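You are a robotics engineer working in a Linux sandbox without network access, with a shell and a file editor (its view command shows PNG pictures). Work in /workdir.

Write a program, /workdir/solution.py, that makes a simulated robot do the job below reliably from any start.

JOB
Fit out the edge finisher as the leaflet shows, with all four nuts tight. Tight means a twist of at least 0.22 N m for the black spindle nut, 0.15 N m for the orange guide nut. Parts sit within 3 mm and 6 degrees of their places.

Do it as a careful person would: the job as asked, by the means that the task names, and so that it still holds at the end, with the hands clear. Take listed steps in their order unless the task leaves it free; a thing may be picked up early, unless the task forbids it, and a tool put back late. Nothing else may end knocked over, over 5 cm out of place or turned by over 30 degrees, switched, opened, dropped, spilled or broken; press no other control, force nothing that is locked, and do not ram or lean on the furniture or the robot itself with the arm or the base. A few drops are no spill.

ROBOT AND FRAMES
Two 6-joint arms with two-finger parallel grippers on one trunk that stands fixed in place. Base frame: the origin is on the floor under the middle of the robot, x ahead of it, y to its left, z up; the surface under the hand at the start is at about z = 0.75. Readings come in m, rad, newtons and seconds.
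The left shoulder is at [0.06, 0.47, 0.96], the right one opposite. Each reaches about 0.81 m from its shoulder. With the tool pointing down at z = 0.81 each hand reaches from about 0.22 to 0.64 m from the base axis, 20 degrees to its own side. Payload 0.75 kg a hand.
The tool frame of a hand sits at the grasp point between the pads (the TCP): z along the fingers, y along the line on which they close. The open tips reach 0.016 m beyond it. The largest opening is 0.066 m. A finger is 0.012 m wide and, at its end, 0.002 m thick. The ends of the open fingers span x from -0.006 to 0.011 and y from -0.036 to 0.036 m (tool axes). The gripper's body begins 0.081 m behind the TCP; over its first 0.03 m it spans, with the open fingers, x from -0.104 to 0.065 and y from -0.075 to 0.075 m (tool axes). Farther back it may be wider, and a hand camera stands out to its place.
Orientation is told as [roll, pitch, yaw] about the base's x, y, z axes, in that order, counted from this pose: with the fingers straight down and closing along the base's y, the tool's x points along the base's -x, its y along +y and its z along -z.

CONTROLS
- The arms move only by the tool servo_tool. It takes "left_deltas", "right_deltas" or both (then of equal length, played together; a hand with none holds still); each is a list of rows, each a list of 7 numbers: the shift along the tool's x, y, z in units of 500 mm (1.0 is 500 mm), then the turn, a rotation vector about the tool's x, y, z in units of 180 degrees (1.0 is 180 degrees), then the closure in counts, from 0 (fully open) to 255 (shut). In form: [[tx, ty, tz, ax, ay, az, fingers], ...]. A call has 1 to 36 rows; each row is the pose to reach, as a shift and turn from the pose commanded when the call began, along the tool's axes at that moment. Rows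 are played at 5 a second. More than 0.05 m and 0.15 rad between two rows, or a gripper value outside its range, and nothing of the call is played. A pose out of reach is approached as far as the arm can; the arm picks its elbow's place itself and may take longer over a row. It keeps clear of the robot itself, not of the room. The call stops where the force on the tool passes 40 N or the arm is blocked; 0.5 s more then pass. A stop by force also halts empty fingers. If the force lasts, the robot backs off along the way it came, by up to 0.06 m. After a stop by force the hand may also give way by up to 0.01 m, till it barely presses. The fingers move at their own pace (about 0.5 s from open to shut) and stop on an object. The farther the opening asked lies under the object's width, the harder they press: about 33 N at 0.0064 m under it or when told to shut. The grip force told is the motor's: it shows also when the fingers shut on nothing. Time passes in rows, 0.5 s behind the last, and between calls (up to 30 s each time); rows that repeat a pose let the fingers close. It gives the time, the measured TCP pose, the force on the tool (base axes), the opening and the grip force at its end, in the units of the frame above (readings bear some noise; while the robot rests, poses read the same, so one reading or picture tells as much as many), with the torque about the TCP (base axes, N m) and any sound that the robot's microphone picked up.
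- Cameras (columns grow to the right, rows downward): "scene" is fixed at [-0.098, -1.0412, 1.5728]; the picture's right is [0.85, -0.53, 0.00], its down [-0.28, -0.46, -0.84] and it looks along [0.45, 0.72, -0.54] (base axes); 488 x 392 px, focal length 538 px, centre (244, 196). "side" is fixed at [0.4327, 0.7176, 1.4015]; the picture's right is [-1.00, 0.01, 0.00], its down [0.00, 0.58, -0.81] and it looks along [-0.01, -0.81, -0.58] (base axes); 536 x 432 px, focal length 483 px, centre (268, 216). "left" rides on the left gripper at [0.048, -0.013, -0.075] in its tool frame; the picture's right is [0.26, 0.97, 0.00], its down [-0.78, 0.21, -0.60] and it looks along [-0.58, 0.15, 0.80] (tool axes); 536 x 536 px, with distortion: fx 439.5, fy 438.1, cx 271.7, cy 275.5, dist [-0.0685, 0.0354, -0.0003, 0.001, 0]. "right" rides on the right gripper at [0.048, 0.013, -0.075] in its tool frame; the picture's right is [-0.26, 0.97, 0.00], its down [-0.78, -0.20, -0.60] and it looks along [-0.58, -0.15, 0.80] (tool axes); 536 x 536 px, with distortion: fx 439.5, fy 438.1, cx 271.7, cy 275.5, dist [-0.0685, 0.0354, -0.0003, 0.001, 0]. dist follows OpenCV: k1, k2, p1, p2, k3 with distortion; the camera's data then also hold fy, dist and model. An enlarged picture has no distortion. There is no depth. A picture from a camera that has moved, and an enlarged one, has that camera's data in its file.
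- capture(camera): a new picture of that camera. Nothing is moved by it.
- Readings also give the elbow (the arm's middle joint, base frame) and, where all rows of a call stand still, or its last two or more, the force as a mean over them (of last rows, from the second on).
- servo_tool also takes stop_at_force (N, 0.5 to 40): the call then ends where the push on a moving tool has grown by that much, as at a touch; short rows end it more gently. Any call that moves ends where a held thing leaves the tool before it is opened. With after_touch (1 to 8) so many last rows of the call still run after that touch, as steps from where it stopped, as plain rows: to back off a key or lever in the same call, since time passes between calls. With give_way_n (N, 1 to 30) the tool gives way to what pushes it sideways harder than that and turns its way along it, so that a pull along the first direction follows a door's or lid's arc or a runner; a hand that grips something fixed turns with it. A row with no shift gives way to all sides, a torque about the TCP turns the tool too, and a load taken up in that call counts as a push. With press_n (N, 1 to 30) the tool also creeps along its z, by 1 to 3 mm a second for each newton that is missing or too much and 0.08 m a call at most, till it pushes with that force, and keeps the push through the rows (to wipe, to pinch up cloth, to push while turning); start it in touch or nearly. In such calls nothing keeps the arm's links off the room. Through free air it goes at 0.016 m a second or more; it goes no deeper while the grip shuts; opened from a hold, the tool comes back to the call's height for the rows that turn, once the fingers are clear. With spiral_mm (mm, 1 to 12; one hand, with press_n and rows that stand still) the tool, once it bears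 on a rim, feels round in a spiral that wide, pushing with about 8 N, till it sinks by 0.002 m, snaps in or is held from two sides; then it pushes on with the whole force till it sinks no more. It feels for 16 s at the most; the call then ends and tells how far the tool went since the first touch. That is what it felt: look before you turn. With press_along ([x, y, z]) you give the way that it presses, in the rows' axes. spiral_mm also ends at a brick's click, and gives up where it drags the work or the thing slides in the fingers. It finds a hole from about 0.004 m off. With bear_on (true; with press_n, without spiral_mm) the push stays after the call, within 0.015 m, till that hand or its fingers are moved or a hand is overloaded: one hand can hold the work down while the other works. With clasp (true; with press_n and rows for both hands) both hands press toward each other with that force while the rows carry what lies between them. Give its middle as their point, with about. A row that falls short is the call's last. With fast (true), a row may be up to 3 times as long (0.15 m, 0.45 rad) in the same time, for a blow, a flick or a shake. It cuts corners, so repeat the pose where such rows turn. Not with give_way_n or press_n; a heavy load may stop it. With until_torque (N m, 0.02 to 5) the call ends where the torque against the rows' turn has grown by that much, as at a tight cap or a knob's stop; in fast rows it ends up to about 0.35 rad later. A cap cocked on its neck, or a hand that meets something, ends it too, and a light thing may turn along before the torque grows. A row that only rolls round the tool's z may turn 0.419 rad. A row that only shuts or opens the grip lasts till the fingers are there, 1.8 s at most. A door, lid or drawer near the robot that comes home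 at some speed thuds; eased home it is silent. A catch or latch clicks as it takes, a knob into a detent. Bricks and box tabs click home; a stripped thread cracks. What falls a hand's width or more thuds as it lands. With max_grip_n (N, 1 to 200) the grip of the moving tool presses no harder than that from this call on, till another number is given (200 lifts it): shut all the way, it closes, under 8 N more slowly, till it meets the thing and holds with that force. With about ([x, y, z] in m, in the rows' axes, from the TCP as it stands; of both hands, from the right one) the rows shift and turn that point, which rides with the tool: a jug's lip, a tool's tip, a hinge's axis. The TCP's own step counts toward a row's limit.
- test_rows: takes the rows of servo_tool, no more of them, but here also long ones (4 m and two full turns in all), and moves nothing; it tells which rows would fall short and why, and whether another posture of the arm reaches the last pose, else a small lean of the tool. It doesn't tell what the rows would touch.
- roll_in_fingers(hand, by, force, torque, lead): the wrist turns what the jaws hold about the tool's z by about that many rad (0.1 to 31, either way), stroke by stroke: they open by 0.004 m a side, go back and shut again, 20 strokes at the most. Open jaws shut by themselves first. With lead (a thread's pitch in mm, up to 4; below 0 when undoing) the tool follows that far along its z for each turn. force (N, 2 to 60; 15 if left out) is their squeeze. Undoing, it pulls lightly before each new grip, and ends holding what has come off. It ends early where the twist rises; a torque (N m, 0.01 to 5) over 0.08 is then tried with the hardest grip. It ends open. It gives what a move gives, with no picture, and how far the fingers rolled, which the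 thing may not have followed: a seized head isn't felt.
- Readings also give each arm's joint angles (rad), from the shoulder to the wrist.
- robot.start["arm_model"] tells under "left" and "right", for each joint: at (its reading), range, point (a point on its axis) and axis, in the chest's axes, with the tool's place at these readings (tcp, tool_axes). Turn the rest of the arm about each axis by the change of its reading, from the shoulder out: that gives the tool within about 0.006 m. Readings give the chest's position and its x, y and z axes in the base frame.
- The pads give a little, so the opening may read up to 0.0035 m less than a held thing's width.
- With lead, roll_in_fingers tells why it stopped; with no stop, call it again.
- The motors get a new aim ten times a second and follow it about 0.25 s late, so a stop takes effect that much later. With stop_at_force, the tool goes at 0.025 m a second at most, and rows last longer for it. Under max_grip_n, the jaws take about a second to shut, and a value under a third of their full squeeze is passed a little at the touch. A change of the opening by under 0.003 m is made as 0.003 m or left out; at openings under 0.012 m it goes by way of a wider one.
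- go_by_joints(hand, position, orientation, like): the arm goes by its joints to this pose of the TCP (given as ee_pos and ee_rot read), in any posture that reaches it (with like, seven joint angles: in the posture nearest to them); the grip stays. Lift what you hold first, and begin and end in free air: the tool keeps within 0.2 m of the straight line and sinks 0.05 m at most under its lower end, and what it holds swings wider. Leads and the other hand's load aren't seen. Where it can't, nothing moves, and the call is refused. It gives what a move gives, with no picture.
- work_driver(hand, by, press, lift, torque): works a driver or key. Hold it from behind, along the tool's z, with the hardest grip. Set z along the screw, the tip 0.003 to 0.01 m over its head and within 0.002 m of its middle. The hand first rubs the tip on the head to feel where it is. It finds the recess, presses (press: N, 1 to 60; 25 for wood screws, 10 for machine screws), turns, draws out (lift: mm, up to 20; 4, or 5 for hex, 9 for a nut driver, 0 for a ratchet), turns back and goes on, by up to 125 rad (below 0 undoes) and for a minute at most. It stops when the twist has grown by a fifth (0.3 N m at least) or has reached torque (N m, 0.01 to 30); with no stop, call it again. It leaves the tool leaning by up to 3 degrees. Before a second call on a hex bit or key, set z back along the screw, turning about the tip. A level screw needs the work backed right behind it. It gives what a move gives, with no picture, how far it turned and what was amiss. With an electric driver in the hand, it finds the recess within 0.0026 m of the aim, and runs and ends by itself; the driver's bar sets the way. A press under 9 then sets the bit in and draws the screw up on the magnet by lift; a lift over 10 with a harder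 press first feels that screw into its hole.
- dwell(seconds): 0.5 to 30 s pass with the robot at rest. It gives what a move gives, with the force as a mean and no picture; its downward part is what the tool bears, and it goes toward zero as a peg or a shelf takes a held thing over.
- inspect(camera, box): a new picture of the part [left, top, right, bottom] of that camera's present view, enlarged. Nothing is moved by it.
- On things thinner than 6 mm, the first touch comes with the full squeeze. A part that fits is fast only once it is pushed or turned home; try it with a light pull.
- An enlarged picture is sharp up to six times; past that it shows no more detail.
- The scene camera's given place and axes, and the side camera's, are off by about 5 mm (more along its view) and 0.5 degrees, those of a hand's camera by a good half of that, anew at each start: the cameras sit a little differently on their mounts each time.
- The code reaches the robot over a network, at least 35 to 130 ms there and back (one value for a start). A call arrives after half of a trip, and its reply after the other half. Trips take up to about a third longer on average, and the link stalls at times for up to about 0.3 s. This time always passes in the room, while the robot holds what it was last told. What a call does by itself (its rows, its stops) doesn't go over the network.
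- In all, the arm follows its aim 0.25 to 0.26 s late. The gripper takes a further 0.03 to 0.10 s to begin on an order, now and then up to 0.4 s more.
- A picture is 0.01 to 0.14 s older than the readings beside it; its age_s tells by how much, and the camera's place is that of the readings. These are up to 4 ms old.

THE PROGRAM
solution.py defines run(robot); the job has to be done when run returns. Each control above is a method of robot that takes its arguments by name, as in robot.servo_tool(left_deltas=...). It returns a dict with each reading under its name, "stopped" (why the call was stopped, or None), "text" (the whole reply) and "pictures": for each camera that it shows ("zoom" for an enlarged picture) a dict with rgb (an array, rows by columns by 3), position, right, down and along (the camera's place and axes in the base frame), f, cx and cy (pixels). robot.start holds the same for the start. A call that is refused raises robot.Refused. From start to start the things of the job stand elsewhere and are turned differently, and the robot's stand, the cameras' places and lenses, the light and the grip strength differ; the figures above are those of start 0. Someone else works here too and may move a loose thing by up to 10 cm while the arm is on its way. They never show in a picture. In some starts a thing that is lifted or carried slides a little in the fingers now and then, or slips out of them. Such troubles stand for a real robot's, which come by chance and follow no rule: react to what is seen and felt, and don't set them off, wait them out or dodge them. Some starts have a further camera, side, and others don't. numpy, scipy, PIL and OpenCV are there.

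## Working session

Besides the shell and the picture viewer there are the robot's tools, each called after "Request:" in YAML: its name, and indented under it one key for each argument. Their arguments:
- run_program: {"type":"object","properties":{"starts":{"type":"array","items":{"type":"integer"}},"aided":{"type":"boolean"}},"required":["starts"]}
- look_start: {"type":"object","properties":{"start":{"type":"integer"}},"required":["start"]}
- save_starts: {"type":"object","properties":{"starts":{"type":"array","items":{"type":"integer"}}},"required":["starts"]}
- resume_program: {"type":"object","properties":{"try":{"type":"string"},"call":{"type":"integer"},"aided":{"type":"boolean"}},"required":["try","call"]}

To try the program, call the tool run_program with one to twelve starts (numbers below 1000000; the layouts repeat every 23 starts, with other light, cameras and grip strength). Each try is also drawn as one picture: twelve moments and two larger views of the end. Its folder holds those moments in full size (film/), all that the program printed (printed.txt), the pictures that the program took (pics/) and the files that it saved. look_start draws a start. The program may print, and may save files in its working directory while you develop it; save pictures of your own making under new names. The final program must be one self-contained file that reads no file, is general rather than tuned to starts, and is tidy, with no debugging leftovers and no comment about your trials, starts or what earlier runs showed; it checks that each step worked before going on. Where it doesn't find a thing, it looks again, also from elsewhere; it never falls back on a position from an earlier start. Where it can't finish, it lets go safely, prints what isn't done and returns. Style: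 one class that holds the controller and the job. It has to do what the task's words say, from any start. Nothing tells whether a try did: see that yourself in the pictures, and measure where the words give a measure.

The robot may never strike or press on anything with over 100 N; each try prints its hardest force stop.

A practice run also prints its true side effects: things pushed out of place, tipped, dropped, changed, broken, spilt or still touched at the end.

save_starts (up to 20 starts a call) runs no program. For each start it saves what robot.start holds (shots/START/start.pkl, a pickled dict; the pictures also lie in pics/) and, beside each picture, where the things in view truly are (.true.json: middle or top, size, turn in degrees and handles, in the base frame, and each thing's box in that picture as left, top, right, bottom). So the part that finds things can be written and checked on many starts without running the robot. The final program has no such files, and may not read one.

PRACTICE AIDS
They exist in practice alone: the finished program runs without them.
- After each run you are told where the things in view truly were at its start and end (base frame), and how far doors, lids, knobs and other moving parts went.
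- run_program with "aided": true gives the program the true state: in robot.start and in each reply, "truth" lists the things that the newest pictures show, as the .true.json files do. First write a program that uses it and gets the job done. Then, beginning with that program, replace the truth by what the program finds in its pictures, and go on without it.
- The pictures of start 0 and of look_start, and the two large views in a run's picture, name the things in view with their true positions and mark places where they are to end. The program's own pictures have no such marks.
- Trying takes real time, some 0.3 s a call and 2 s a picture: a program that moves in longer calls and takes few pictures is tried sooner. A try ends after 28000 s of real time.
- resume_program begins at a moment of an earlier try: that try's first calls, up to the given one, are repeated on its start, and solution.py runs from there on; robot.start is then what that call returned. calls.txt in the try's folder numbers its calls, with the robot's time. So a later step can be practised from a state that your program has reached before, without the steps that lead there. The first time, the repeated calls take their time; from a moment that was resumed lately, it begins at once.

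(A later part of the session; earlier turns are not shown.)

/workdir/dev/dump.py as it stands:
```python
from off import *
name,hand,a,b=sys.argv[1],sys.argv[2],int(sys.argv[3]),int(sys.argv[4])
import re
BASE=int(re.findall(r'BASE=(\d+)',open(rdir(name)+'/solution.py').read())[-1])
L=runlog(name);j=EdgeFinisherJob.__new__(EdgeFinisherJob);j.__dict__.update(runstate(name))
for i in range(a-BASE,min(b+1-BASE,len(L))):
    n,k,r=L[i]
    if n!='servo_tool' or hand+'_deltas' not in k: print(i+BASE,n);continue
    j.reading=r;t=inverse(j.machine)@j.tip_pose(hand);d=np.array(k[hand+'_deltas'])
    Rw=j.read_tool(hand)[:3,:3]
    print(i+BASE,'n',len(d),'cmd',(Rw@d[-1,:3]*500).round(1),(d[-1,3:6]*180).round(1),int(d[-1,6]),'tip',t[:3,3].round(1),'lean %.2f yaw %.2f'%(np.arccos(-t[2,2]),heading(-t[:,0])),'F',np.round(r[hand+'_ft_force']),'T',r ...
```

Request:
run_program:
  starts: [4,6,10]
  aided: true

```text
start 4: the program ran to its end; ended at 261 s after 198 calls; force stops 1, the hardest at 40 N; side effects: none; picture: runs/039_start4/film.png
truly, at the start (base frame, m): steel collar middle [0.292, 0.232, 0.754], turned 123.0 degrees; sanding drum middle [0.537, 0.274, 0.771], turned -158.0 degrees; steel collar middle [0.222, 0.315, 0.754], turned -121.0 degrees; steel collar middle [0.339, -0.15, 0.754], turned -97.0 degrees; grooved burnisher middle [0.336, 0.019, 0.766], turned 171.0 degrees; brass spacer middle [0.415, -0.317, 0.756], turned -12.0 degrees; felt buff middle [0.698, -0.209, 0.759], turned -83.0 degrees; steel collar middle [0.494, -0.183, 0.754], turned -91.0 degrees; strap guide middle [0.256, -0.13, 0.756], turned 92.0 degrees; beeswax stick middle [0.617, -0.217, 0.777], turned -55.0 degrees; little gum jar middle [0.344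, 0.161, 0.77], turned 165.0 degrees; black spindle nut middle [0.327, 0.358, 0.758], turned 0.0 degrees; orange guide nut middle [0.355, 0.227, 0.758], turned -11.0 degrees; black spindle nut middle [0.336, -0.271, 0.758], turned 46.0 degrees; orange guide nut middle [0.309, -0.072, 0.758], turned 13.0 degrees; leaflet middle [0.736, 0.085, 0.883], turned -89.0 degrees
truly, at the end (base frame, m): steel collar middle [0.292, 0.232, 0.754], turned 123.0 degrees; sanding drum middle [0.537, 0.274, 0.771], turned -158.0 degrees; steel collar middle [0.222, 0.315, 0.754], turned -121.0 degrees; steel collar middle [0.339, -0.15, 0.754], turned -97.0 degrees; grooved burnisher middle [0.336, 0.019, 0.766], turned 171.0 degrees; brass spacer middle [0.415, -0.317, 0.756], turned -12.0 degrees; felt buff middle [0.698, -0.209, 0.759], turned -83.0 degrees; steel collar middle [0.494, -0.183, 0.754], turned -91.0 degrees; strap guide middle [0.385, 0.009, 0.816], turned 90.0 degrees; beeswax stick middle [0.617, -0.217, 0.777], turned -55.0 degrees; little gum jar middle [0.344, 0.161, 0.77], turned 165.0 degrees; black spindle nut middle [0.327, 0.358, 0.758], turned 0.0 degrees; orange guide nut middle [0.355, 0.227, 0.758], turned -11.0 degrees; black spindle nut middle [0.336, -0.271, 0.758], turned 46.0 degrees; orange guide nut middle [0.309, -0.072, 0.758], turned 13.0 degrees; care tray middle [0.396, 0.5, 0.764], turned -90.0 degrees

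start 6: the program ran to its end; ended at 570 s after 366 calls; force stops 0; side effects: none; picture: runs/039_start6/film.png
truly, at the start (base frame, m): steel collar middle [0.456, 0.259, 0.754], turned 172.0 degrees; sanding drum middle [0.371, 0.201, 0.771], turned -178.0 degrees; steel collar middle [0.471, 0.069, 0.754], turned 17.0 degrees; steel collar middle [0.319, -0.128, 0.754], turned 140.0 degrees; grooved burnisher middle [0.298, -0.203, 0.766], turned -176.0 degrees; brass spacer middle [0.577, -0.346, 0.756], turned 174.0 degrees; felt buff middle [0.42, -0.294, 0.759], turned 57.0 degrees; steel collar middle [0.317, -0.377, 0.754], turned 88.0 degrees; strap guide middle [0.301, 0.039, 0.756], turned 99.0 degrees; beeswax stick middle [0.508, -0.265, 0.777], turned -134.0 degrees; little gum jar middle [0.376, 0.093, 0.77], turned 76.0 degrees; black spindle nut middle [0.549, 0.072, 0.758], turned -11.0 degrees; orange guide nut middle [0.274, 0.204, 0.758], turned 151.0 degrees; black spindle nut middle [0.248, -0.347, 0.758], turned 74.0 degrees; orange guide nut middle [0.341, -0.292, 0.758], turned -140.0 degrees; leaflet middle [0.709, -0.044, 0.883], turned -95.0 degrees
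truly, at the end (base frame, m): steel collar middle [0.456, 0.259, 0.754], turned 172.0 degrees; sanding drum middle [0.293, 0.245, 0.771], turned 173.0 degrees; steel collar middle [0.471, 0.069, 0.754], turned 17.0 degrees; steel collar middle [0.319, -0.128, 0.754], turned 140.0 degrees; grooved burnisher middle [0.298, -0.203, 0.766], turned -176.0 degrees; brass spacer middle [0.577, -0.346, 0.756], turned 174.0 degrees; felt buff middle [0.42, -0.294, 0.759], turned 57.0 degrees; steel collar middle [0.457, -0.04, 0.806], turned 118.0 degrees; strap guide middle [0.385, -0.091, 0.808], turned 90.0 degrees; beeswax stick middle [0.508, -0.265, 0.777], turned -134.0 degrees; little gum jar middle [0.376, 0.093, 0.77], turned 76.0 degrees; black spindle nut middle [0.549, 0.072, 0.758], turned -11.0 degrees; orange guide nut middle [0.274, 0.204, 0.758], turned 151.0 degrees; black spindle nut middle [0.248, -0.347, 0.758], turned 74.0 degrees; orange guide nut middle [0.385, 0.005, 0.822], turned -158.0 degrees; care tray middle [0.396, 0.4, 0.764], turned -90.0 degrees

start 10: the program ran to its end; ended at 156 s after 98 calls; force stops 0; side effects: none; picture: runs/039_start10/film.png
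truly, at the start (base frame, m): steel collar middle [0.342, 0.283, 0.754], turned -97.0 degrees; sanding drum middle [0.374, -0.151, 0.771], turned 61.0 degrees; steel collar middle [0.581, 0.23, 0.754], turned -47.0 degrees; steel collar middle [0.611, -0.152, 0.754], turned -178.0 degrees; grooved burnisher middle [0.38, -0.312, 0.766], turned 134.0 degrees; brass spacer middle [0.392, -0.006, 0.756], turned -10.0 degrees; felt buff middle [0.568, -0.247, 0.759], turned -171.0 degrees; steel collar middle [0.383, -0.082, 0.754], turned -159.0 degrees; strap guide middle [0.33, 0.137, 0.756], turned 109.0 degrees; beeswax stick middle [0.283, -0.272, 0.777], turned 132.0 degrees; little gum jar middle [0.605, -0.043, 0.77], turned -113.0 degrees; black spindle nut middle [0.652, 0.266, 0.758], turned -77.0 degrees; orange guide nut middle [0.47, 0.157, 0.758], turned 160.0 degrees; black spindle nut middle [0.583, -0.327, 0.758], turned -28.0 degrees; orange guide nut middle [0.424, -0.213, 0.758], turned -172.0 degrees
truly, at the end (base frame, m): steel collar middle [0.342, 0.283, 0.754], turned -97.0 degrees; sanding drum middle [0.374, -0.151, 0.771], turned 61.0 degrees; steel collar middle [0.581, 0.23, 0.754], turned -47.0 degrees; steel collar middle [0.611, -0.152, 0.754], turned -178.0 degrees; grooved burnisher middle [0.38, -0.312, 0.766], turned 134.0 degrees; brass spacer middle [0.392, -0.006, 0.756], turned -10.0 degrees; felt buff middle [0.568, -0.247, 0.759], turned -171.0 degrees; steel collar middle [0.383, -0.082, 0.754], turned -159.0 degrees; strap guide middle [0.295, 0.053, 0.756], turned 107.0 degrees; beeswax stick middle [0.283, -0.272, 0.777], turned 132.0 degrees; little gum jar middle [0.605, -0.043, 0.77], turned -113.0 degrees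; black spindle nut middle [0.652, 0.266, 0.758], turned -77.0 degrees; orange guide nut middle [0.47, 0.157, 0.758], turned 160.0 degrees; black spindle nut middle [0.583, -0.327, 0.758], turned -28.0 degrees; orange guide nut middle [0.424, -0.213, 0.758], turned -172.0 degrees; scrap tray middle [0.445, -0.483, 0.763], turned -90.0 degrees
```

```bash
cd /workdir; grep -A22 "PLAN guide" runs/039_start4/o.txt | cut -c1-170 | head -24; tail -14 runs/039_start10/o.txt | cut -c1-170; grep "step\|stroke\|gauge" runs/039_start6/o.txt | sed -E 's/ T \[.*yaw/ yaw/; s/gauge.* at /gauge /; s/tilt.*\], (-?[0-9.]+), 0\).*/ yaw \1/; s/truth \(.*\], (.*), 0\)/nut \1/' | awk '/step/{print p,$0;p="";next}/stroke/{if(p)print p;p=$0;next}{if(p)print p;p="";print}' | sed -n '12,75p'; tail -22 runs/039_start6/o.txt | cut -c1-170
```

```text
#93 PLAN guide studs right lean 0.10 z 3.8 from [-189. -140.] yaw 1.60 w 42 c 0.2 to [-60.   0.   0.] yaw 1.57 c 0.3 
#97    locate d [ 1.4  0.4 -0.5] [-0.   0.1 -0. ] share 0.89 at [-189.  -138.1  -52.5] tilt [-0.   0.1] w 42.0 ([0.256, -0.13, 0.756], 92.0, 0)
#103    check_hold d [ 0.7 -0.4 -0.2] [-0.4  0.1 -0. ] share 0.88 at [-187.1 -136.4  -28.8] tilt [-0.4  0.1] w 23.0 ([0.258, -0.129, 0.779], 92.0, 0)
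#110    check_hold d [-0.   0.1 -0.2] [-0.1  0.1  0. ] share 0.85 at [-59.3   0.7  34.4] tilt [-0.3 -0.4] w 23.0 ([0.385, 0.008, 0.843], 90.0, 1)
#111    sight [0. 0. 0.] [0. 0. 0.]
#142    sink left 2.1 in 29 F [8.0, 25.0, 3.0] [-59.8   0.9  20.7]
#159    sink left 6.2 in 16 F [6.0, 17.0, 8.0] [-59.9   1.3   7.2]
#169    !! force right [9.9, 28.6, 5.7]
#172    !! force right [6.3, 26.6, 4.4]
#175    !! force right [9.5, 33.1, 2.0]
#175    sink left 6.1 in 15 F [10.0, 33.0, 2.0] [-60.4   1.    7.1]
#176    !! stopped in row 7 (right hand): the force on the tool passed its limit at 40 N (the readings are from after the stop); the commanded pose is now the measured on
#191    sink left 6.9 in 15 F [11.0, 24.0, -0.0] [-60.7   0.9   7.9]
#191    let go at [-60.7   0.9   7.9] tilt [-0.3 -7.8] F [11.0, 24.0, -0.0]
#198    gauge d [-2.9  0.1  7.9] [-0.5  0.5  0.2] share 0.75 at [-59.9  -2.9   7.9] tilt [-0.5  0.5] w 40.0 ([0.385, 0.009, 0.816], 90.0, 0)
Setback: the guide does not sit at its place on the studs.
Traceback (most recent call last):
  File "solution.py", line 1609, in run
    try: experiment(job,rec)
         ~~~~~~~~~~^^^^^^^^^
  File "solution.py", line 1713, in experiment
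    j.do_step(i)
    ~~~~~~~~~^^^
#98    locate d [11.4  1.6  0.5] [0.1 0.  2.2] share 0.05 at [-160.2  167.2  -51.5] tilt [-0.1 -0. ] w 42.1 ([0.295, 0.053, 0.756], 107.0, 0)
Setback: the guide is no longer where it was.
Traceback (most recent call last):
  File "solution.py", line 1609, in run
    try: experiment(job,rec)
         ~~~~~~~~~~^^^^^^^^^
  File "solution.py", line 1713, in experiment
    j.do_step(i)
    ~~~~~~~~~^^^
  File "solution.py", line 1575, in do_step
    raise Setback(f"the {step.kind} could not be fitted to the {step.site}")
<run_path>.Setback: the guide could not be fitted to the studs

follow errors mean [ 0.17 -0.35  0.32] sd [1.5  1.75 2.09] 42
#216    gauge [-60.3  94.7  14.3]  yaw -147.0
#219       stroke Tz -0.02 yaw 2.92 w 23.8
#224    gauge [-60.1  94.7  13.4]  yaw -58.0
#226       stroke Tz -0.04 yaw 1.19 w 23.2         step 0.25 crept 1.4 nut -67.0
#228       stroke Tz -0.04 yaw 0.94 w 23.2         step 0.25 crept 1.3 nut -81.0
#230       stroke Tz -0.03 yaw 0.69 w 23.2         step 0.25 crept 1.5 nut -96.0
#232       stroke Tz -0.03 yaw 0.44 w 23.2         step 0.25 crept 1.6 nut -110.0
#234       stroke Tz -0.02 yaw 0.19 w 23.2         step 0.25 crept 1.4 nut -124.0
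#236       stroke Tz -0.00 yaw -0.06 w 23.2         step 0.25 crept 1.5 nut -139.0
#238       stroke Tz -0.02 yaw -0.31 w 23.2         step 0.25 crept 1.3 nut -153.0
#240       stroke Tz -0.06 yaw -0.56 w 23.2         step 0.25 crept 1.2 nut -167.0
#242       stroke Tz -0.07 yaw -0.80 w 23.2         step 0.25 crept 0.8 nut 179.0
#244       stroke Tz -0.04 yaw -1.06 w 23.2         step 0.25 crept 0.3 nut 164.0
#246       stroke Tz -0.00 yaw -1.31 w 23.2         step 0.25 crept 0.2 nut 150.0
#248       stroke Tz -0.01 yaw -1.55 w 23.2         step 0.25 crept 0.6 nut 136.0
#250       stroke Tz -0.05 yaw -1.81 w 23.2         step 0.25 crept 0.9 nut 121.0
#252       stroke Tz -0.05 yaw -2.06 w 23.2         step 0.25 crept 1.1 nut 107.0
#254       stroke Tz -0.06 yaw -2.31 w 23.2         step 0.25 crept 1.5 nut 93.0
#256       stroke Tz -0.01 yaw -2.56 w 23.2         step 0.25 crept 1.6 nut 78.0
#258       stroke Tz -0.05 yaw -2.81 w 23.2         step 0.25 crept 1.5 nut 64.0
#260       stroke Tz -0.06 yaw -3.06 w 23.2         step 0.25 crept 1.4 nut 50.0
#262       stroke Tz -0.08 yaw 2.97 w 23.2         step 0.25 crept 1.4 nut 35.0
#268    gauge [-60.2  94.6  12.7]  yaw 35.0
#270       stroke Tz -0.00 yaw 1.19 w 23.2         step 0.25 crept 1.0 nut 24.0
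#272       stroke Tz -0.06 yaw 0.94 w 23.2         step 0.25 crept 1.3 nut 10.0
#274       stroke Tz 0.04 yaw 0.69 w 23.2         step 0.25 crept 1.3 nut -5.0
#276       stroke Tz 0.00 yaw 0.44 w 23.2         step 0.25 crept 1.5 nut -19.0
#278       stroke Tz 0.00 yaw 0.19 w 23.2         step 0.25 crept 1.5 nut -33.0
#280       stroke Tz -0.01 yaw -0.06 w 23.2         step 0.25 crept 1.4 nut -47.0
#282       stroke Tz -0.01 yaw -0.31 w 23.2         step 0.25 crept 1.2 nut -62.0
#284       stroke Tz -0.04 yaw -0.56 w 23.2         step 0.25 crept 0.8 nut -76.0
#286       stroke Tz -0.02 yaw -0.81 w 23.2         step 0.25 crept 0.4 nut -90.0
#288       stroke Tz -0.06 yaw -1.06 w 23.2         step 0.25 crept 0.3 nut -105.0
#290       stroke Tz -0.05 yaw -1.30 w 23.2         step 0.25 crept 0.1 nut -119.0
#292       stroke Tz -0.13 yaw -1.55 w 23.2         step 0.25 crept 0.7 nut -133.0
#294       stroke Tz -0.35 yaw -1.79 w 23.2         step 0.25 crept 0.7 nut -146.0
#296       stroke Tz -0.36 yaw -1.90 w 23.2         step 0.12 crept 0.6 nut -151.0
#298       stroke Tz -0.48 yaw -2.02 w 23.5         step 0.12 crept 0.9 nut -156.0
#304    gauge [-60.2  94.7  12.1]  yaw -156.0
#306       stroke Tz -0.23 yaw 1.34 w 23.8         step 0.12 crept 1.1 nut -156.0
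#308       stroke Tz -0.26 yaw 1.22 w 23.2         step 0.12 crept 2.0 nut -156.0
#310       stroke Tz -0.48 yaw 1.11 w 23.5         step 0.12 crept 2.7 nut -157.0
#314    gauge [-60.2  94.7  12.3]  yaw -157.0
#316       stroke Tz -0.21 yaw 1.33 w 23.8         step 0.12 crept 0.3 nut -157.0
#318       stroke Tz -0.22 yaw 1.22 w 23.5         step 0.12 crept 0.7 nut -157.0
#320       stroke Tz -0.41 yaw 1.11 w 23.5         step 0.12 crept 1.5 nut -157.0
#322       stroke Tz -0.36 yaw 0.99 w 23.8         step 0.12 crept 3.1 nut -158.0
#360    gauge [11.8 49.8  0.5]  yaw 118.0
     j.do_step(i)
   File "solution.py", line 1575, in do_step
     raise Setback(f"the {step.kind} could not be fitted to the {step.site}")
#344    check_hold d [-0.2 -0.6 -0.2] [ 0.1 -0.5  0. ] share 0.79 at [12.4 49.8 81.8] tilt [-0.3 -0.5] w 30.5 ([0.457, -0.04, 0.888], 118.0, 1)
#345    sight [0.18 0.09 0.25] [-0.03 -0.03  0.04]
#352    sink left 0.8 in 6 F [4.0, 4.0, 2.0] [12.5 50.  68. ]
#355    sink left 0.3 in 2 F [-3.0, -4.0, 3.0] [12.1 49.8  1.5]
#355    let go at [12.1 49.8  1.5] tilt [ 0.1 -0.1] F [-3.0, -4.0, 3.0]
#360    gauge d [-0.4  0.2  0.5] [-0.   0.1 -0. ] share 0.67 at [11.8 49.8  0.5] tilt [0.1 0.1] w 49.7 ([0.457, -0.04, 0.806], 118.0, 0)
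SAVED mid4.pkl at call 360
#360 PLAN drum short spindle left lean 0.40 z 18.3 from [-74. 291.] yaw -0.70 w 61 c 2.0 to [12. 50.  9.] yaw -0.87 c 2.7 
#366    locate d [-0.6 -0.2 -0.9] [-0. -0.  0.] share 0.00 at [-74.6 291.5 -52.9] tilt [-0.  0.] w 60.8 ([0.293, 0.245, 0.771], 173.0, 0)
Setback: the drum is no longer where it was.
Traceback (most recent call last):
  File "solution.py", line 1609, in run
    try: experiment(job,rec)
         ~~~~~~~~~~^^^^^^^^^
  File "solution.py", line 1713, in experiment
    j.do_step(i)
    ~~~~~~~~~^^^
  File "solution.py", line 1575, in do_step
    raise Setback(f"the {step.kind} could not be fitted to the {step.site}")
<run_path>.Setback: the drum could not be fitted to the short spindle

follow errors mean [-0.47 -0.16  0.21] sd [1.13 1.22 1.06] 144
```

```bash
cd /workdir/dev; python dump.py 039_start4 right 120 198 | cut -c1-140 | sed -n '1,80p'
```

```text
120 n 2 cmd [-0.2 -2.  -1.6] [0. 0. 0.] 255 tip [-60.7   0.8  27.3] lean 0.13 yaw 1.57 F [10. 18. -1.] T [-0.07, 0.04, -0.03] w 23.0 q [ 0.9
121 n 2 cmd [1.4 0.2 2.1] [0. 0. 0.] 255 tip [-60.9   0.7  27.4] lean 0.13 yaw 1.57 F [ 3.  8. -6.] T [0.2, -0.19, -0.11] w 23.0 q [ 0.94  0
122 n 2 cmd [ 0.9 -0.6  0.3] [0. 0. 0.] 255 tip [-60.9   0.7  27.5] lean 0.13 yaw 1.57 F [ 6. 14. -4.] T [0.05, -0.06, -0.12] w 23.0 q [ 0.9
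123 n 2 cmd [ 0.  -1.9 -4.3] [0. 0. 0.] 255 tip [-60.9   0.7  26.9] lean 0.14 yaw 1.57 F [10. 20.  0.] T [-0.11, 0.04, -0.18] w 23.0 q [ 0.9
124 n 2 cmd [ 0.9 -0.8  0.2] [0. 0. 0.] 255 tip [-61.    0.6  26.7] lean 0.14 yaw 1.57 F [11. 22. -1.] T [-0.14, -0.01, -0.15] w 23.0 q [ 0.
125 n 2 cmd [1.7 0.3 1.1] [0. 0. 0.] 255 tip [-61.2   0.6  26.9] lean 0.14 yaw 1.57 F [ 0.  8. -7.] T [0.27, -0.26, -0.21] w 23.0 q [ 0.94  
126 n 2 cmd [ 1.  -0.7  0.2] [0. 0. 0.] 255 tip [-61.2   0.5  27.4] lean 0.14 yaw 1.57 F [-2.  6. -8.] T [0.27, -0.23, -0.23] w 23.0 q [ 0.9
127 n 2 cmd [-0.1 -2.1 -4.5] [0. 0. 0.] 255 tip [-61.1   0.6  27.5] lean 0.14 yaw 1.57 F [ 7. 18. -0.] T [-0.14, 0.06, -0.14] w 23.0 q [ 0.9
128 n 2 cmd [ 0.9 -1.   0.5] [0. 0. 0.] 255 tip [-61.    0.7  27.5] lean 0.14 yaw 1.57 F [-1. 10. -3.] T [0.16, -0.17, -0.24] w 23.0 q [ 0.9
129 n 2 cmd [ 0.8 -0.8  0.3] [0. 0. 0.] 255 tip [-61.    0.6  27.7] lean 0.14 yaw 1.58 F [ 2. 14. -3.] T [0.09, -0.1, -0.21] w 23.0 q [ 0.93
130 n 2 cmd [ 0.8 -0.7 -4.9] [0. 0. 0.] 255 tip [-60.3   0.6  26.4] lean 0.15 yaw 1.58 F [ 5. 17.  1.] T [-0.04, 0.06, -0.1] w 23.0 q [ 0.93
131 n 2 cmd [1.3 0.5 2.1] [0. 0. 0.] 255 tip [-60.2   0.6  26.4] lean 0.15 yaw 1.58 F [ 1. 13. -2.] T [0.14, -0.07, -0.13] w 23.0 q [ 0.93  
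132 n 2 cmd [-0.6 -1.7 -3.5] [0. 0. 0.] 255 tip [-60.    0.6  25.3] lean 0.15 yaw 1.59 F [ 7. 22.  2.] T [-0.04, 0.03, -0.08] w 23.0 q [ 0.9
133 n 2 cmd [1.2 0.8 2.1] [0. 0. 0.] 255 tip [-60.2   0.6  25.5] lean 0.15 yaw 1.59 F [-4.  7. -7.] T [0.29, -0.25, -0.12] w 23.0 q [ 0.93  
134 n 2 cmd [-0.6 -1.7 -3.1] [0. 0. 0.] 255 tip [-60.    0.6  25.4] lean 0.15 yaw 1.59 F [ 5. 20.  2.] T [-0.07, 0.03, -0.11] w 23.0 q [ 0.9
135 n 2 cmd [1.2 0.7 2.3] [0. 0. 0.] 255 tip [-60.1   0.6  25.4] lean 0.15 yaw 1.59 F [-3. 10. -4.] T [0.27, -0.21, -0.17] w 23.0 q [ 0.93  
136 n 2 cmd [-0.6 -1.9 -2.3] [0. 0. 0.] 255 tip [-60.1   0.6  25.2] lean 0.16 yaw 1.59 F [ 8. 24.  2.] T [-0.03, 0.01, -0.11] w 23.0 q [ 0.9
137 n 2 cmd [1.3 0.7 2.3] [0. 0. 0.] 255 tip [-60.2   0.4  25.4] lean 0.16 yaw 1.59 F [-3. 10. -7.] T [0.36, -0.25, -0.18] w 23.0 q [ 0.93  
138 n 2 cmd [-0.6 -1.7 -3.2] [0. 0. 0.] 255 tip [-60.1   0.6  25.5] lean 0.16 yaw 1.59 F [ 6. 23. -0.] T [-0.05, 0.02, -0.1] w 23.0 q [ 0.93
139 n 2 cmd [1.3 0.7 2.1] [0. 0. 0.] 255 tip [-60.1   0.5  25.5] lean 0.16 yaw 1.59 F [-2. 13. -4.] T [0.29, -0.28, -0.15] w 23.0 q [ 0.93  
140 n 2 cmd [-0.8 -1.8 -2.8] [0. 0. 0.] 255 tip [-60.    0.5  25.4] lean 0.16 yaw 1.59 F [ 7. 24.  2.] T [-0.04, 0.04, -0.13] w 23.0 q [ 0.9
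141 n 2 cmd [1.2 0.8 2.1] [0. 0. 0.] 255 tip [-60.1   0.5  25.4] lean 0.16 yaw 1.59 F [-1. 14. -4.] T [0.3, -0.2, -0.16] w 23.0 q [ 0.93  0.
142 n 2 cmd [-0.7 -1.9 -2.5] [0. 0. 0.] 255 tip [-60.    0.5  25.3] lean 0.16 yaw 1.59 F [ 8. 25.  3.] T [-0.01, 0.06, -0.11] w 23.0 q [ 0.9
143 n 4 cmd [-15.9  16.3 -21.8] [-1.2 -1.  -0.7] 255 tip [-60.2   0.9  13.8] lean 0.17 yaw 1.59 F [2. 4. 6.] T [-0.38, 0.05, -0.02] w 23.1 q
144 n 2 cmd [1.2 0.2 3.5] [0. 0. 0.] 255 tip [-60.2   0.9  13.6] lean 0.17 yaw 1.59 F [-5. -4.  2.] T [-0.04, -0.14, -0.06] w 23.0 q [ 0.93 
145 n 2 cmd [ 0.6 -0.6  1.7] [0. 0. 0.] 255 tip [-60.2   0.8  13.6] lean 0.17 yaw 1.59 F [-5. -4. -0.] T [0.12, -0.15, -0.09] w 23.0 q [ 0.9
146 n 2 cmd [ 1.1  0.2 -3.7] [0. 0. 0.] 255 tip [-60.4   1.   12.8] lean 0.17 yaw 1.59 F [-5. -6.  4.] T [-0.26, -0.03, -0.03] w 23.1 q [ 0.
147 n 2 cmd [ 0.5 -1.1  4.8] [0. 0. 0.] 255 tip [-60.4   0.8  12.5] lean 0.17 yaw 1.59 F [-5. -4. -1.] T [0.18, -0.15, -0.11] w 23.0 q [ 0.9
148 n 2 cmd [ 0.6 -0.8  1.8] [0. 0. 0.] 255 tip [-60.4   0.7  12.5] lean 0.17 yaw 1.59 F [-2.  1. -2.] T [0.16, -0.2, -0.13] w 23.0 q [ 0.93
149 n 2 cmd [-0.5 -2.  -3.2] [0. 0. 0.] 255 tip [-60.1   0.7  12. ] lean 0.17 yaw 1.59 F [ 6. 12.  6.] T [-0.27, 0.03, -0.06] w 23.1 q [ 0.9
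150 n 2 cmd [1.2 0.3 3.2] [0. 0. 0.] 255 tip [-60.2   0.6  12. ] lean 0.17 yaw 1.59 F [-1.  5. -2.] T [0.27, -0.21, -0.1] w 23.1 q [ 0.93  0
151 n 2 cmd [-0.4 -1.8 -4.2] [0. 0. 0.] 255 tip [-60.1   0.7  11.9] lean 0.18 yaw 1.59 F [ 7. 16.  8.] T [-0.3, 0.04, -0.08] w 23.1 q [ 0.93
152 n 2 cmd [1.2 0.3 3.2] [0. 0. 0.] 255 tip [-60.2   0.7  12. ] lean 0.18 yaw 1.59 F [-3.  2. -3.] T [0.32, -0.24, -0.21] w 23.1 q [ 0.93  
153 n 2 cmd [-0.5 -1.8 -4. ] [0. 0. 0.] 255 tip [-60.1   0.6  11.9] lean 0.18 yaw 1.59 F [ 8. 17.  6.] T [-0.29, 0.03, -0.11] w 23.1 q [ 0.9
154 n 2 cmd [1.4 0.6 2.5] [0. 0. 0.] 255 tip [-60.2   0.6  11.9] lean 0.18 yaw 1.59 F [2. 9. 1.] T [0.18, -0.18, -0.17] w 23.1 q [ 0.93  0.8
155 n 2 cmd [-0.6 -2.1 -3.3] [0. 0. 0.] 255 tip [-60.2   0.6  11.9] lean 0.18 yaw 1.59 F [ 8. 17.  7.] T [-0.29, 0.02, -0.13] w 23.1 q [ 0.9
156 n 2 cmd [1.4 0.5 2.5] [0. 0. 0.] 255 tip [-60.2   0.6  11.9] lean 0.18 yaw 1.59 F [-0.  7. -1.] T [0.22, -0.24, -0.21] w 23.1 q [ 0.93  
157 n 2 cmd [-0.7 -2.2 -3.3] [0. 0. 0.] 255 tip [-60.1   0.7  11.8] lean 0.18 yaw 1.59 F [ 6. 16.  8.] T [-0.27, 0.02, -0.17] w 23.1 q [ 0.9
158 n 2 cmd [1.2 0.3 3.2] [0. 0. 0.] 255 tip [-60.3   0.6  12. ] lean 0.18 yaw 1.59 F [-5.  5. -3.] T [0.3, -0.26, -0.18] w 23.1 q [ 0.92  0
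159 n 2 cmd [-0.4 -1.8 -4.2] [0. 0. 0.] 255 tip [-60.1   0.7  11.8] lean 0.19 yaw 1.59 F [ 6. 17.  8.] T [-0.31, 0.02, -0.19] w 23.1 q [ 0.9
160 n 16 cmd [0. 0. 0.] [0. 0. 0.] 255 tip [-60.5   0.7  11.8] lean 0.20 yaw 1.59 F [-2. 11. -2.] T [0.37, -0.29, -0.22] w 23.1 q [ 0.92  0.
161 n 2 cmd [1.7 0.5 2.2] [0. 0. 0.] 255 tip [-60.6   0.6  11.9] lean 0.19 yaw 1.59 F [-4.  8. -4.] T [0.39, -0.24, -0.23] w 23.1 q [ 0.92  
162 n 2 cmd [ 0.8 -0.8  1.1] [0. 0. 0.] 255 tip [-60.6   0.6  12.1] lean 0.19 yaw 1.59 F [-3. 10. -4.] T [0.33, -0.28, -0.26] w 23.1 q [ 0.9
163 n 2 cmd [-0.3 -2.  -4.4] [0. 0. 0.] 255 tip [-60.5   0.7  12. ] lean 0.19 yaw 1.59 F [ 5. 20.  3.] T [-0.05, 0.0, -0.17] w 23.1 q [ 0.92
164 n 2 cmd [1.6 0.3 2.3] [0. 0. 0.] 255 tip [-60.5   0.7  12. ] lean 0.19 yaw 1.59 F [-1. 11.  1.] T [0.28, -0.18, -0.24] w 23.1 q [ 0.92  
165 n 2 cmd [ 0.7 -0.8  1.5] [0. 0. 0.] 255 tip [-60.6   0.6  12. ] lean 0.19 yaw 1.59 F [-3. 10. -2.] T [0.34, -0.27, -0.2] w 23.1 q [ 0.92
166 n 2 cmd [-0.4 -2.3 -3.9] [0. 0. 0.] 255 tip [-60.5   0.6  11.7] lean 0.19 yaw 1.59 F [ 7. 24.  5.] T [-0.17, 0.0, -0.18] w 23.1 q [ 0.92
167 n 2 cmd [1.7 0.6 2. ] [0. 0. 0.] 255 tip [-60.5   0.6  11.7] lean 0.20 yaw 1.59 F [ 1. 17.  1.] T [0.06, -0.1, -0.25] w 23.1 q [ 0.92  0
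168 n 2 cmd [ 0.5 -1.1  2.5] [0. 0. 0.] 255 tip [-60.5   0.5  11.7] lean 0.20 yaw 1.59 F [ 4. 22.  1.] T [-0.03, -0.12, -0.23] w 23.1 q [ 0.
169 n 2 cmd [-0.2 -1.9 -4.2] [0. 0. 0.] 255 tip [-60.5   0.6  11.7] lean 0.20 yaw 1.60 F [10. 29.  6.] T [-0.11, 0.01, -0.18] w 23.1 q [ 0.9
170 n 2 cmd [1.6 0.4 2.2] [0. 0. 0.] 255 tip [-60.6   0.6  11.7] lean 0.20 yaw 1.59 F [-1. 16. -2.] T [0.38, -0.25, -0.27] w 23.1 q [ 0.92  
171 n 2 cmd [ 0.6 -1.   1.5] [0. 0. 0.] 255 tip [-60.6   0.4  11.9] lean 0.20 yaw 1.60 F [-2. 16. -6.] T [0.39, -0.29, -0.28] w 23.1 q [ 0.9
172 n 2 cmd [-0.3 -1.7 -4.9] [0. 0. 0.] 255 tip [-60.5   0.5  11.8] lean 0.20 yaw 1.60 F [ 6. 27.  4.] T [-0.06, 0.0, -0.22] w 23.1 q [ 0.92
173 n 2 cmd [1.5 0.2 2.5] [0. 0. 0.] 255 tip [-60.5   0.4  11.8] lean 0.20 yaw 1.60 F [ 1. 22. -2.] T [0.31, -0.22, -0.27] w 23.1 q [ 0.92  
174 n 2 cmd [ 0.7 -0.6  0.8] [0. 0. 0.] 255 tip [-60.6   0.5  11.8] lean 0.21 yaw 1.60 F [ 3. 26. -1.] T [0.16, -0.19, -0.26] w 23.1 q [ 0.9
175 n 2 cmd [-0.4 -2.  -2.2] [0. 0. 0.] 255 tip [-60.5   0.3  11.7] lean 0.21 yaw 1.60 F [10. 33.  2.] T [-0.08, -0.03, -0.19] w 23.1 q [ 0.
176 n 16 cmd [0. 0. 0.] [0. 0. 0.] 255 tip [-60.6   0.5  12. ] lean 0.22 yaw 1.60 F [ 1.  1. -1.] T [-0.04, 0.06, -0.06] w 23.1 q [ 0.92  0.
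177 n 2 cmd [ 2.5 -0.9  1.5] [0. 0. 0.] 255 tip [-60.5   0.5  12. ] lean 0.22 yaw 1.60 F [ 0.  2. -1.] T [0.06, -0.1, -0.04] w 23.1 q [ 0.92
178 n 2 cmd [ 1.  -0.7  1. ] [0. 0. 0.] 255 tip [-60.3   0.5  12.1] lean 0.22 yaw 1.60 F [-1.  0. -3.] T [0.12, -0.14, -0.09] w 23.1 q [ 0.9
179 n 2 cmd [-0.9 -2.4 -1.8] [0. 0. 0.] 255 tip [-60.2   0.6  11.8] lean 0.23 yaw 1.60 F [ 6. 11.  5.] T [-0.3, 0.07, -0.07] w 23.1 q [ 0.92
180 n 2 cmd [1.7 0.7 2.4] [0. 0. 0.] 255 tip [-60.3   0.5  11.9] lean 0.23 yaw 1.60 F [-0.  5. -2.] T [0.15, -0.17, -0.14] w 23.1 q [ 0.92  
181 n 2 cmd [ 0.6 -0.7  1.5] [0. 0. 0.] 255 tip [-60.3   0.5  12. ] lean 0.23 yaw 1.60 F [ 0.  6. -4.] T [0.19, -0.19, -0.13] w 23.1 q [ 0.9
182 n 2 cmd [-0.9 -2.5 -3.4] [0. 0. 0.] 255 tip [-60.2   0.5  11.8] lean 0.23 yaw 1.60 F [ 8. 16.  2.] T [-0.29, 0.05, -0.14] w 23.1 q [ 0.9
183 n 2 cmd [1.4 0.3 3.1] [0. 0. 0.] 255 tip [-60.4   0.5  12. ] lean 0.23 yaw 1.60 F [-1.  6. -6.] T [0.2, -0.21, -0.22] w 23.1 q [ 0.91  0
184 n 2 cmd [ 0.8 -0.5  1. ] [0. 0. 0.] 255 tip [-60.4   0.3  12.1] lean 0.23 yaw 1.60 F [-2.  6. -7.] T [0.19, -0.22, -0.22] w 23.1 q [ 0.9
185 n 2 cmd [-0.7 -2.1 -4.4] [0. 0. 0.] 255 tip [-60.3   0.5  11.9] lean 0.23 yaw 1.60 F [ 8. 17.  3.] T [-0.27, 0.05, -0.15] w 23.1 q [ 0.9
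186 n 2 cmd [1.4 0.3 3.1] [0. 0. 0.] 255 tip [-60.3   0.4  11.9] lean 0.23 yaw 1.60 F [ 5. 15. -4.] T [0.17, -0.22, -0.16] w 23.1 q [ 0.91  
187 n 2 cmd [ 0.8 -0.4  1.2] [0. 0. 0.] 255 tip [-60.4   0.4  12. ] lean 0.23 yaw 1.60 F [ 3. 14. -7.] T [0.19, -0.24, -0.23] w 23.1 q [ 0.9
188 n 2 cmd [-0.5 -2.4 -3.6] [0. 0. 0.] 255 tip [-60.4   0.4  11.9] lean 0.24 yaw 1.60 F [ 9. 21. -0.] T [-0.24, 0.04, -0.2] w 23.1 q [ 0.91
189 n 2 cmd [1.8 0.7 2.1] [0. 0. 0.] 255 tip [-60.4   0.3  12. ] lean 0.24 yaw 1.60 F [ 4. 15. -4.] T [0.06, -0.14, -0.21] w 23.1 q [ 0.91  
190 n 2 cmd [ 0.6 -0.6  1.2] [0. 0. 0.] 255 tip [-60.4   0.3  12.2] lean 0.24 yaw 1.60 F [ 1. 13. -8.] T [0.19, -0.2, -0.26] w 23.1 q [ 0.91
191 n 2 cmd [-0.7 -2.3 -4.3] [0. 0. 0.] 255 tip [-60.8   0.   12.4] lean 0.24 yaw 1.60 F [11. 24. -0.] T [-0.2, 0.0, -0.2] w 23.1 q [ 0.91  
192 n 2 cmd [0. 0. 0.] [0. 0. 0.] 99 tip [-53.3 -12.    8.8] lean 0.22 yaw 1.60 F [ 2.  4. -2.] T [0.13, -0.09, -0.06] w 40.0 q [ 0.89  0.81
193 n 4 cmd [ 2.5  3.2 30.8] [ 0.8 -0.8  0.2] 99 tip [-53.9 -14.5  24.1] lean 0.20 yaw 1.59 F [-0.  0. -4.] T [0.12, -0.09, -0.01] w 40.0 q 
194 n 5 cmd [-0.1 -0.5 60.2] [-0.1 -0.  -0.2] 99 tip [-53.  -14.   84.2] lean 0.21 yaw 1.59 F [-0.  1. -4.] T [0.12, -0.06, -0.01] w 40.0 q 
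195 n 3 cmd [-11.4  10.2 -46.1] [-0.3  8.   1. ] 99 tip [-61.6  -0.9  65.2] lean 0.10 yaw 1.58 F [ -9. -12.  -1.] T [0.1, -0.07, -0.02] w 40
196 n 4 cmd [ -0.6  -1.2 -42.4] [-0.1  0.4  0.4] 99 tip [-61.3   0.2  26.1] lean 0.10 yaw 1.58 F [-1. -1.  2.] T [-0.1, 0.13, 0.0] w 40.0 q 
197 dwell
198 capture
```

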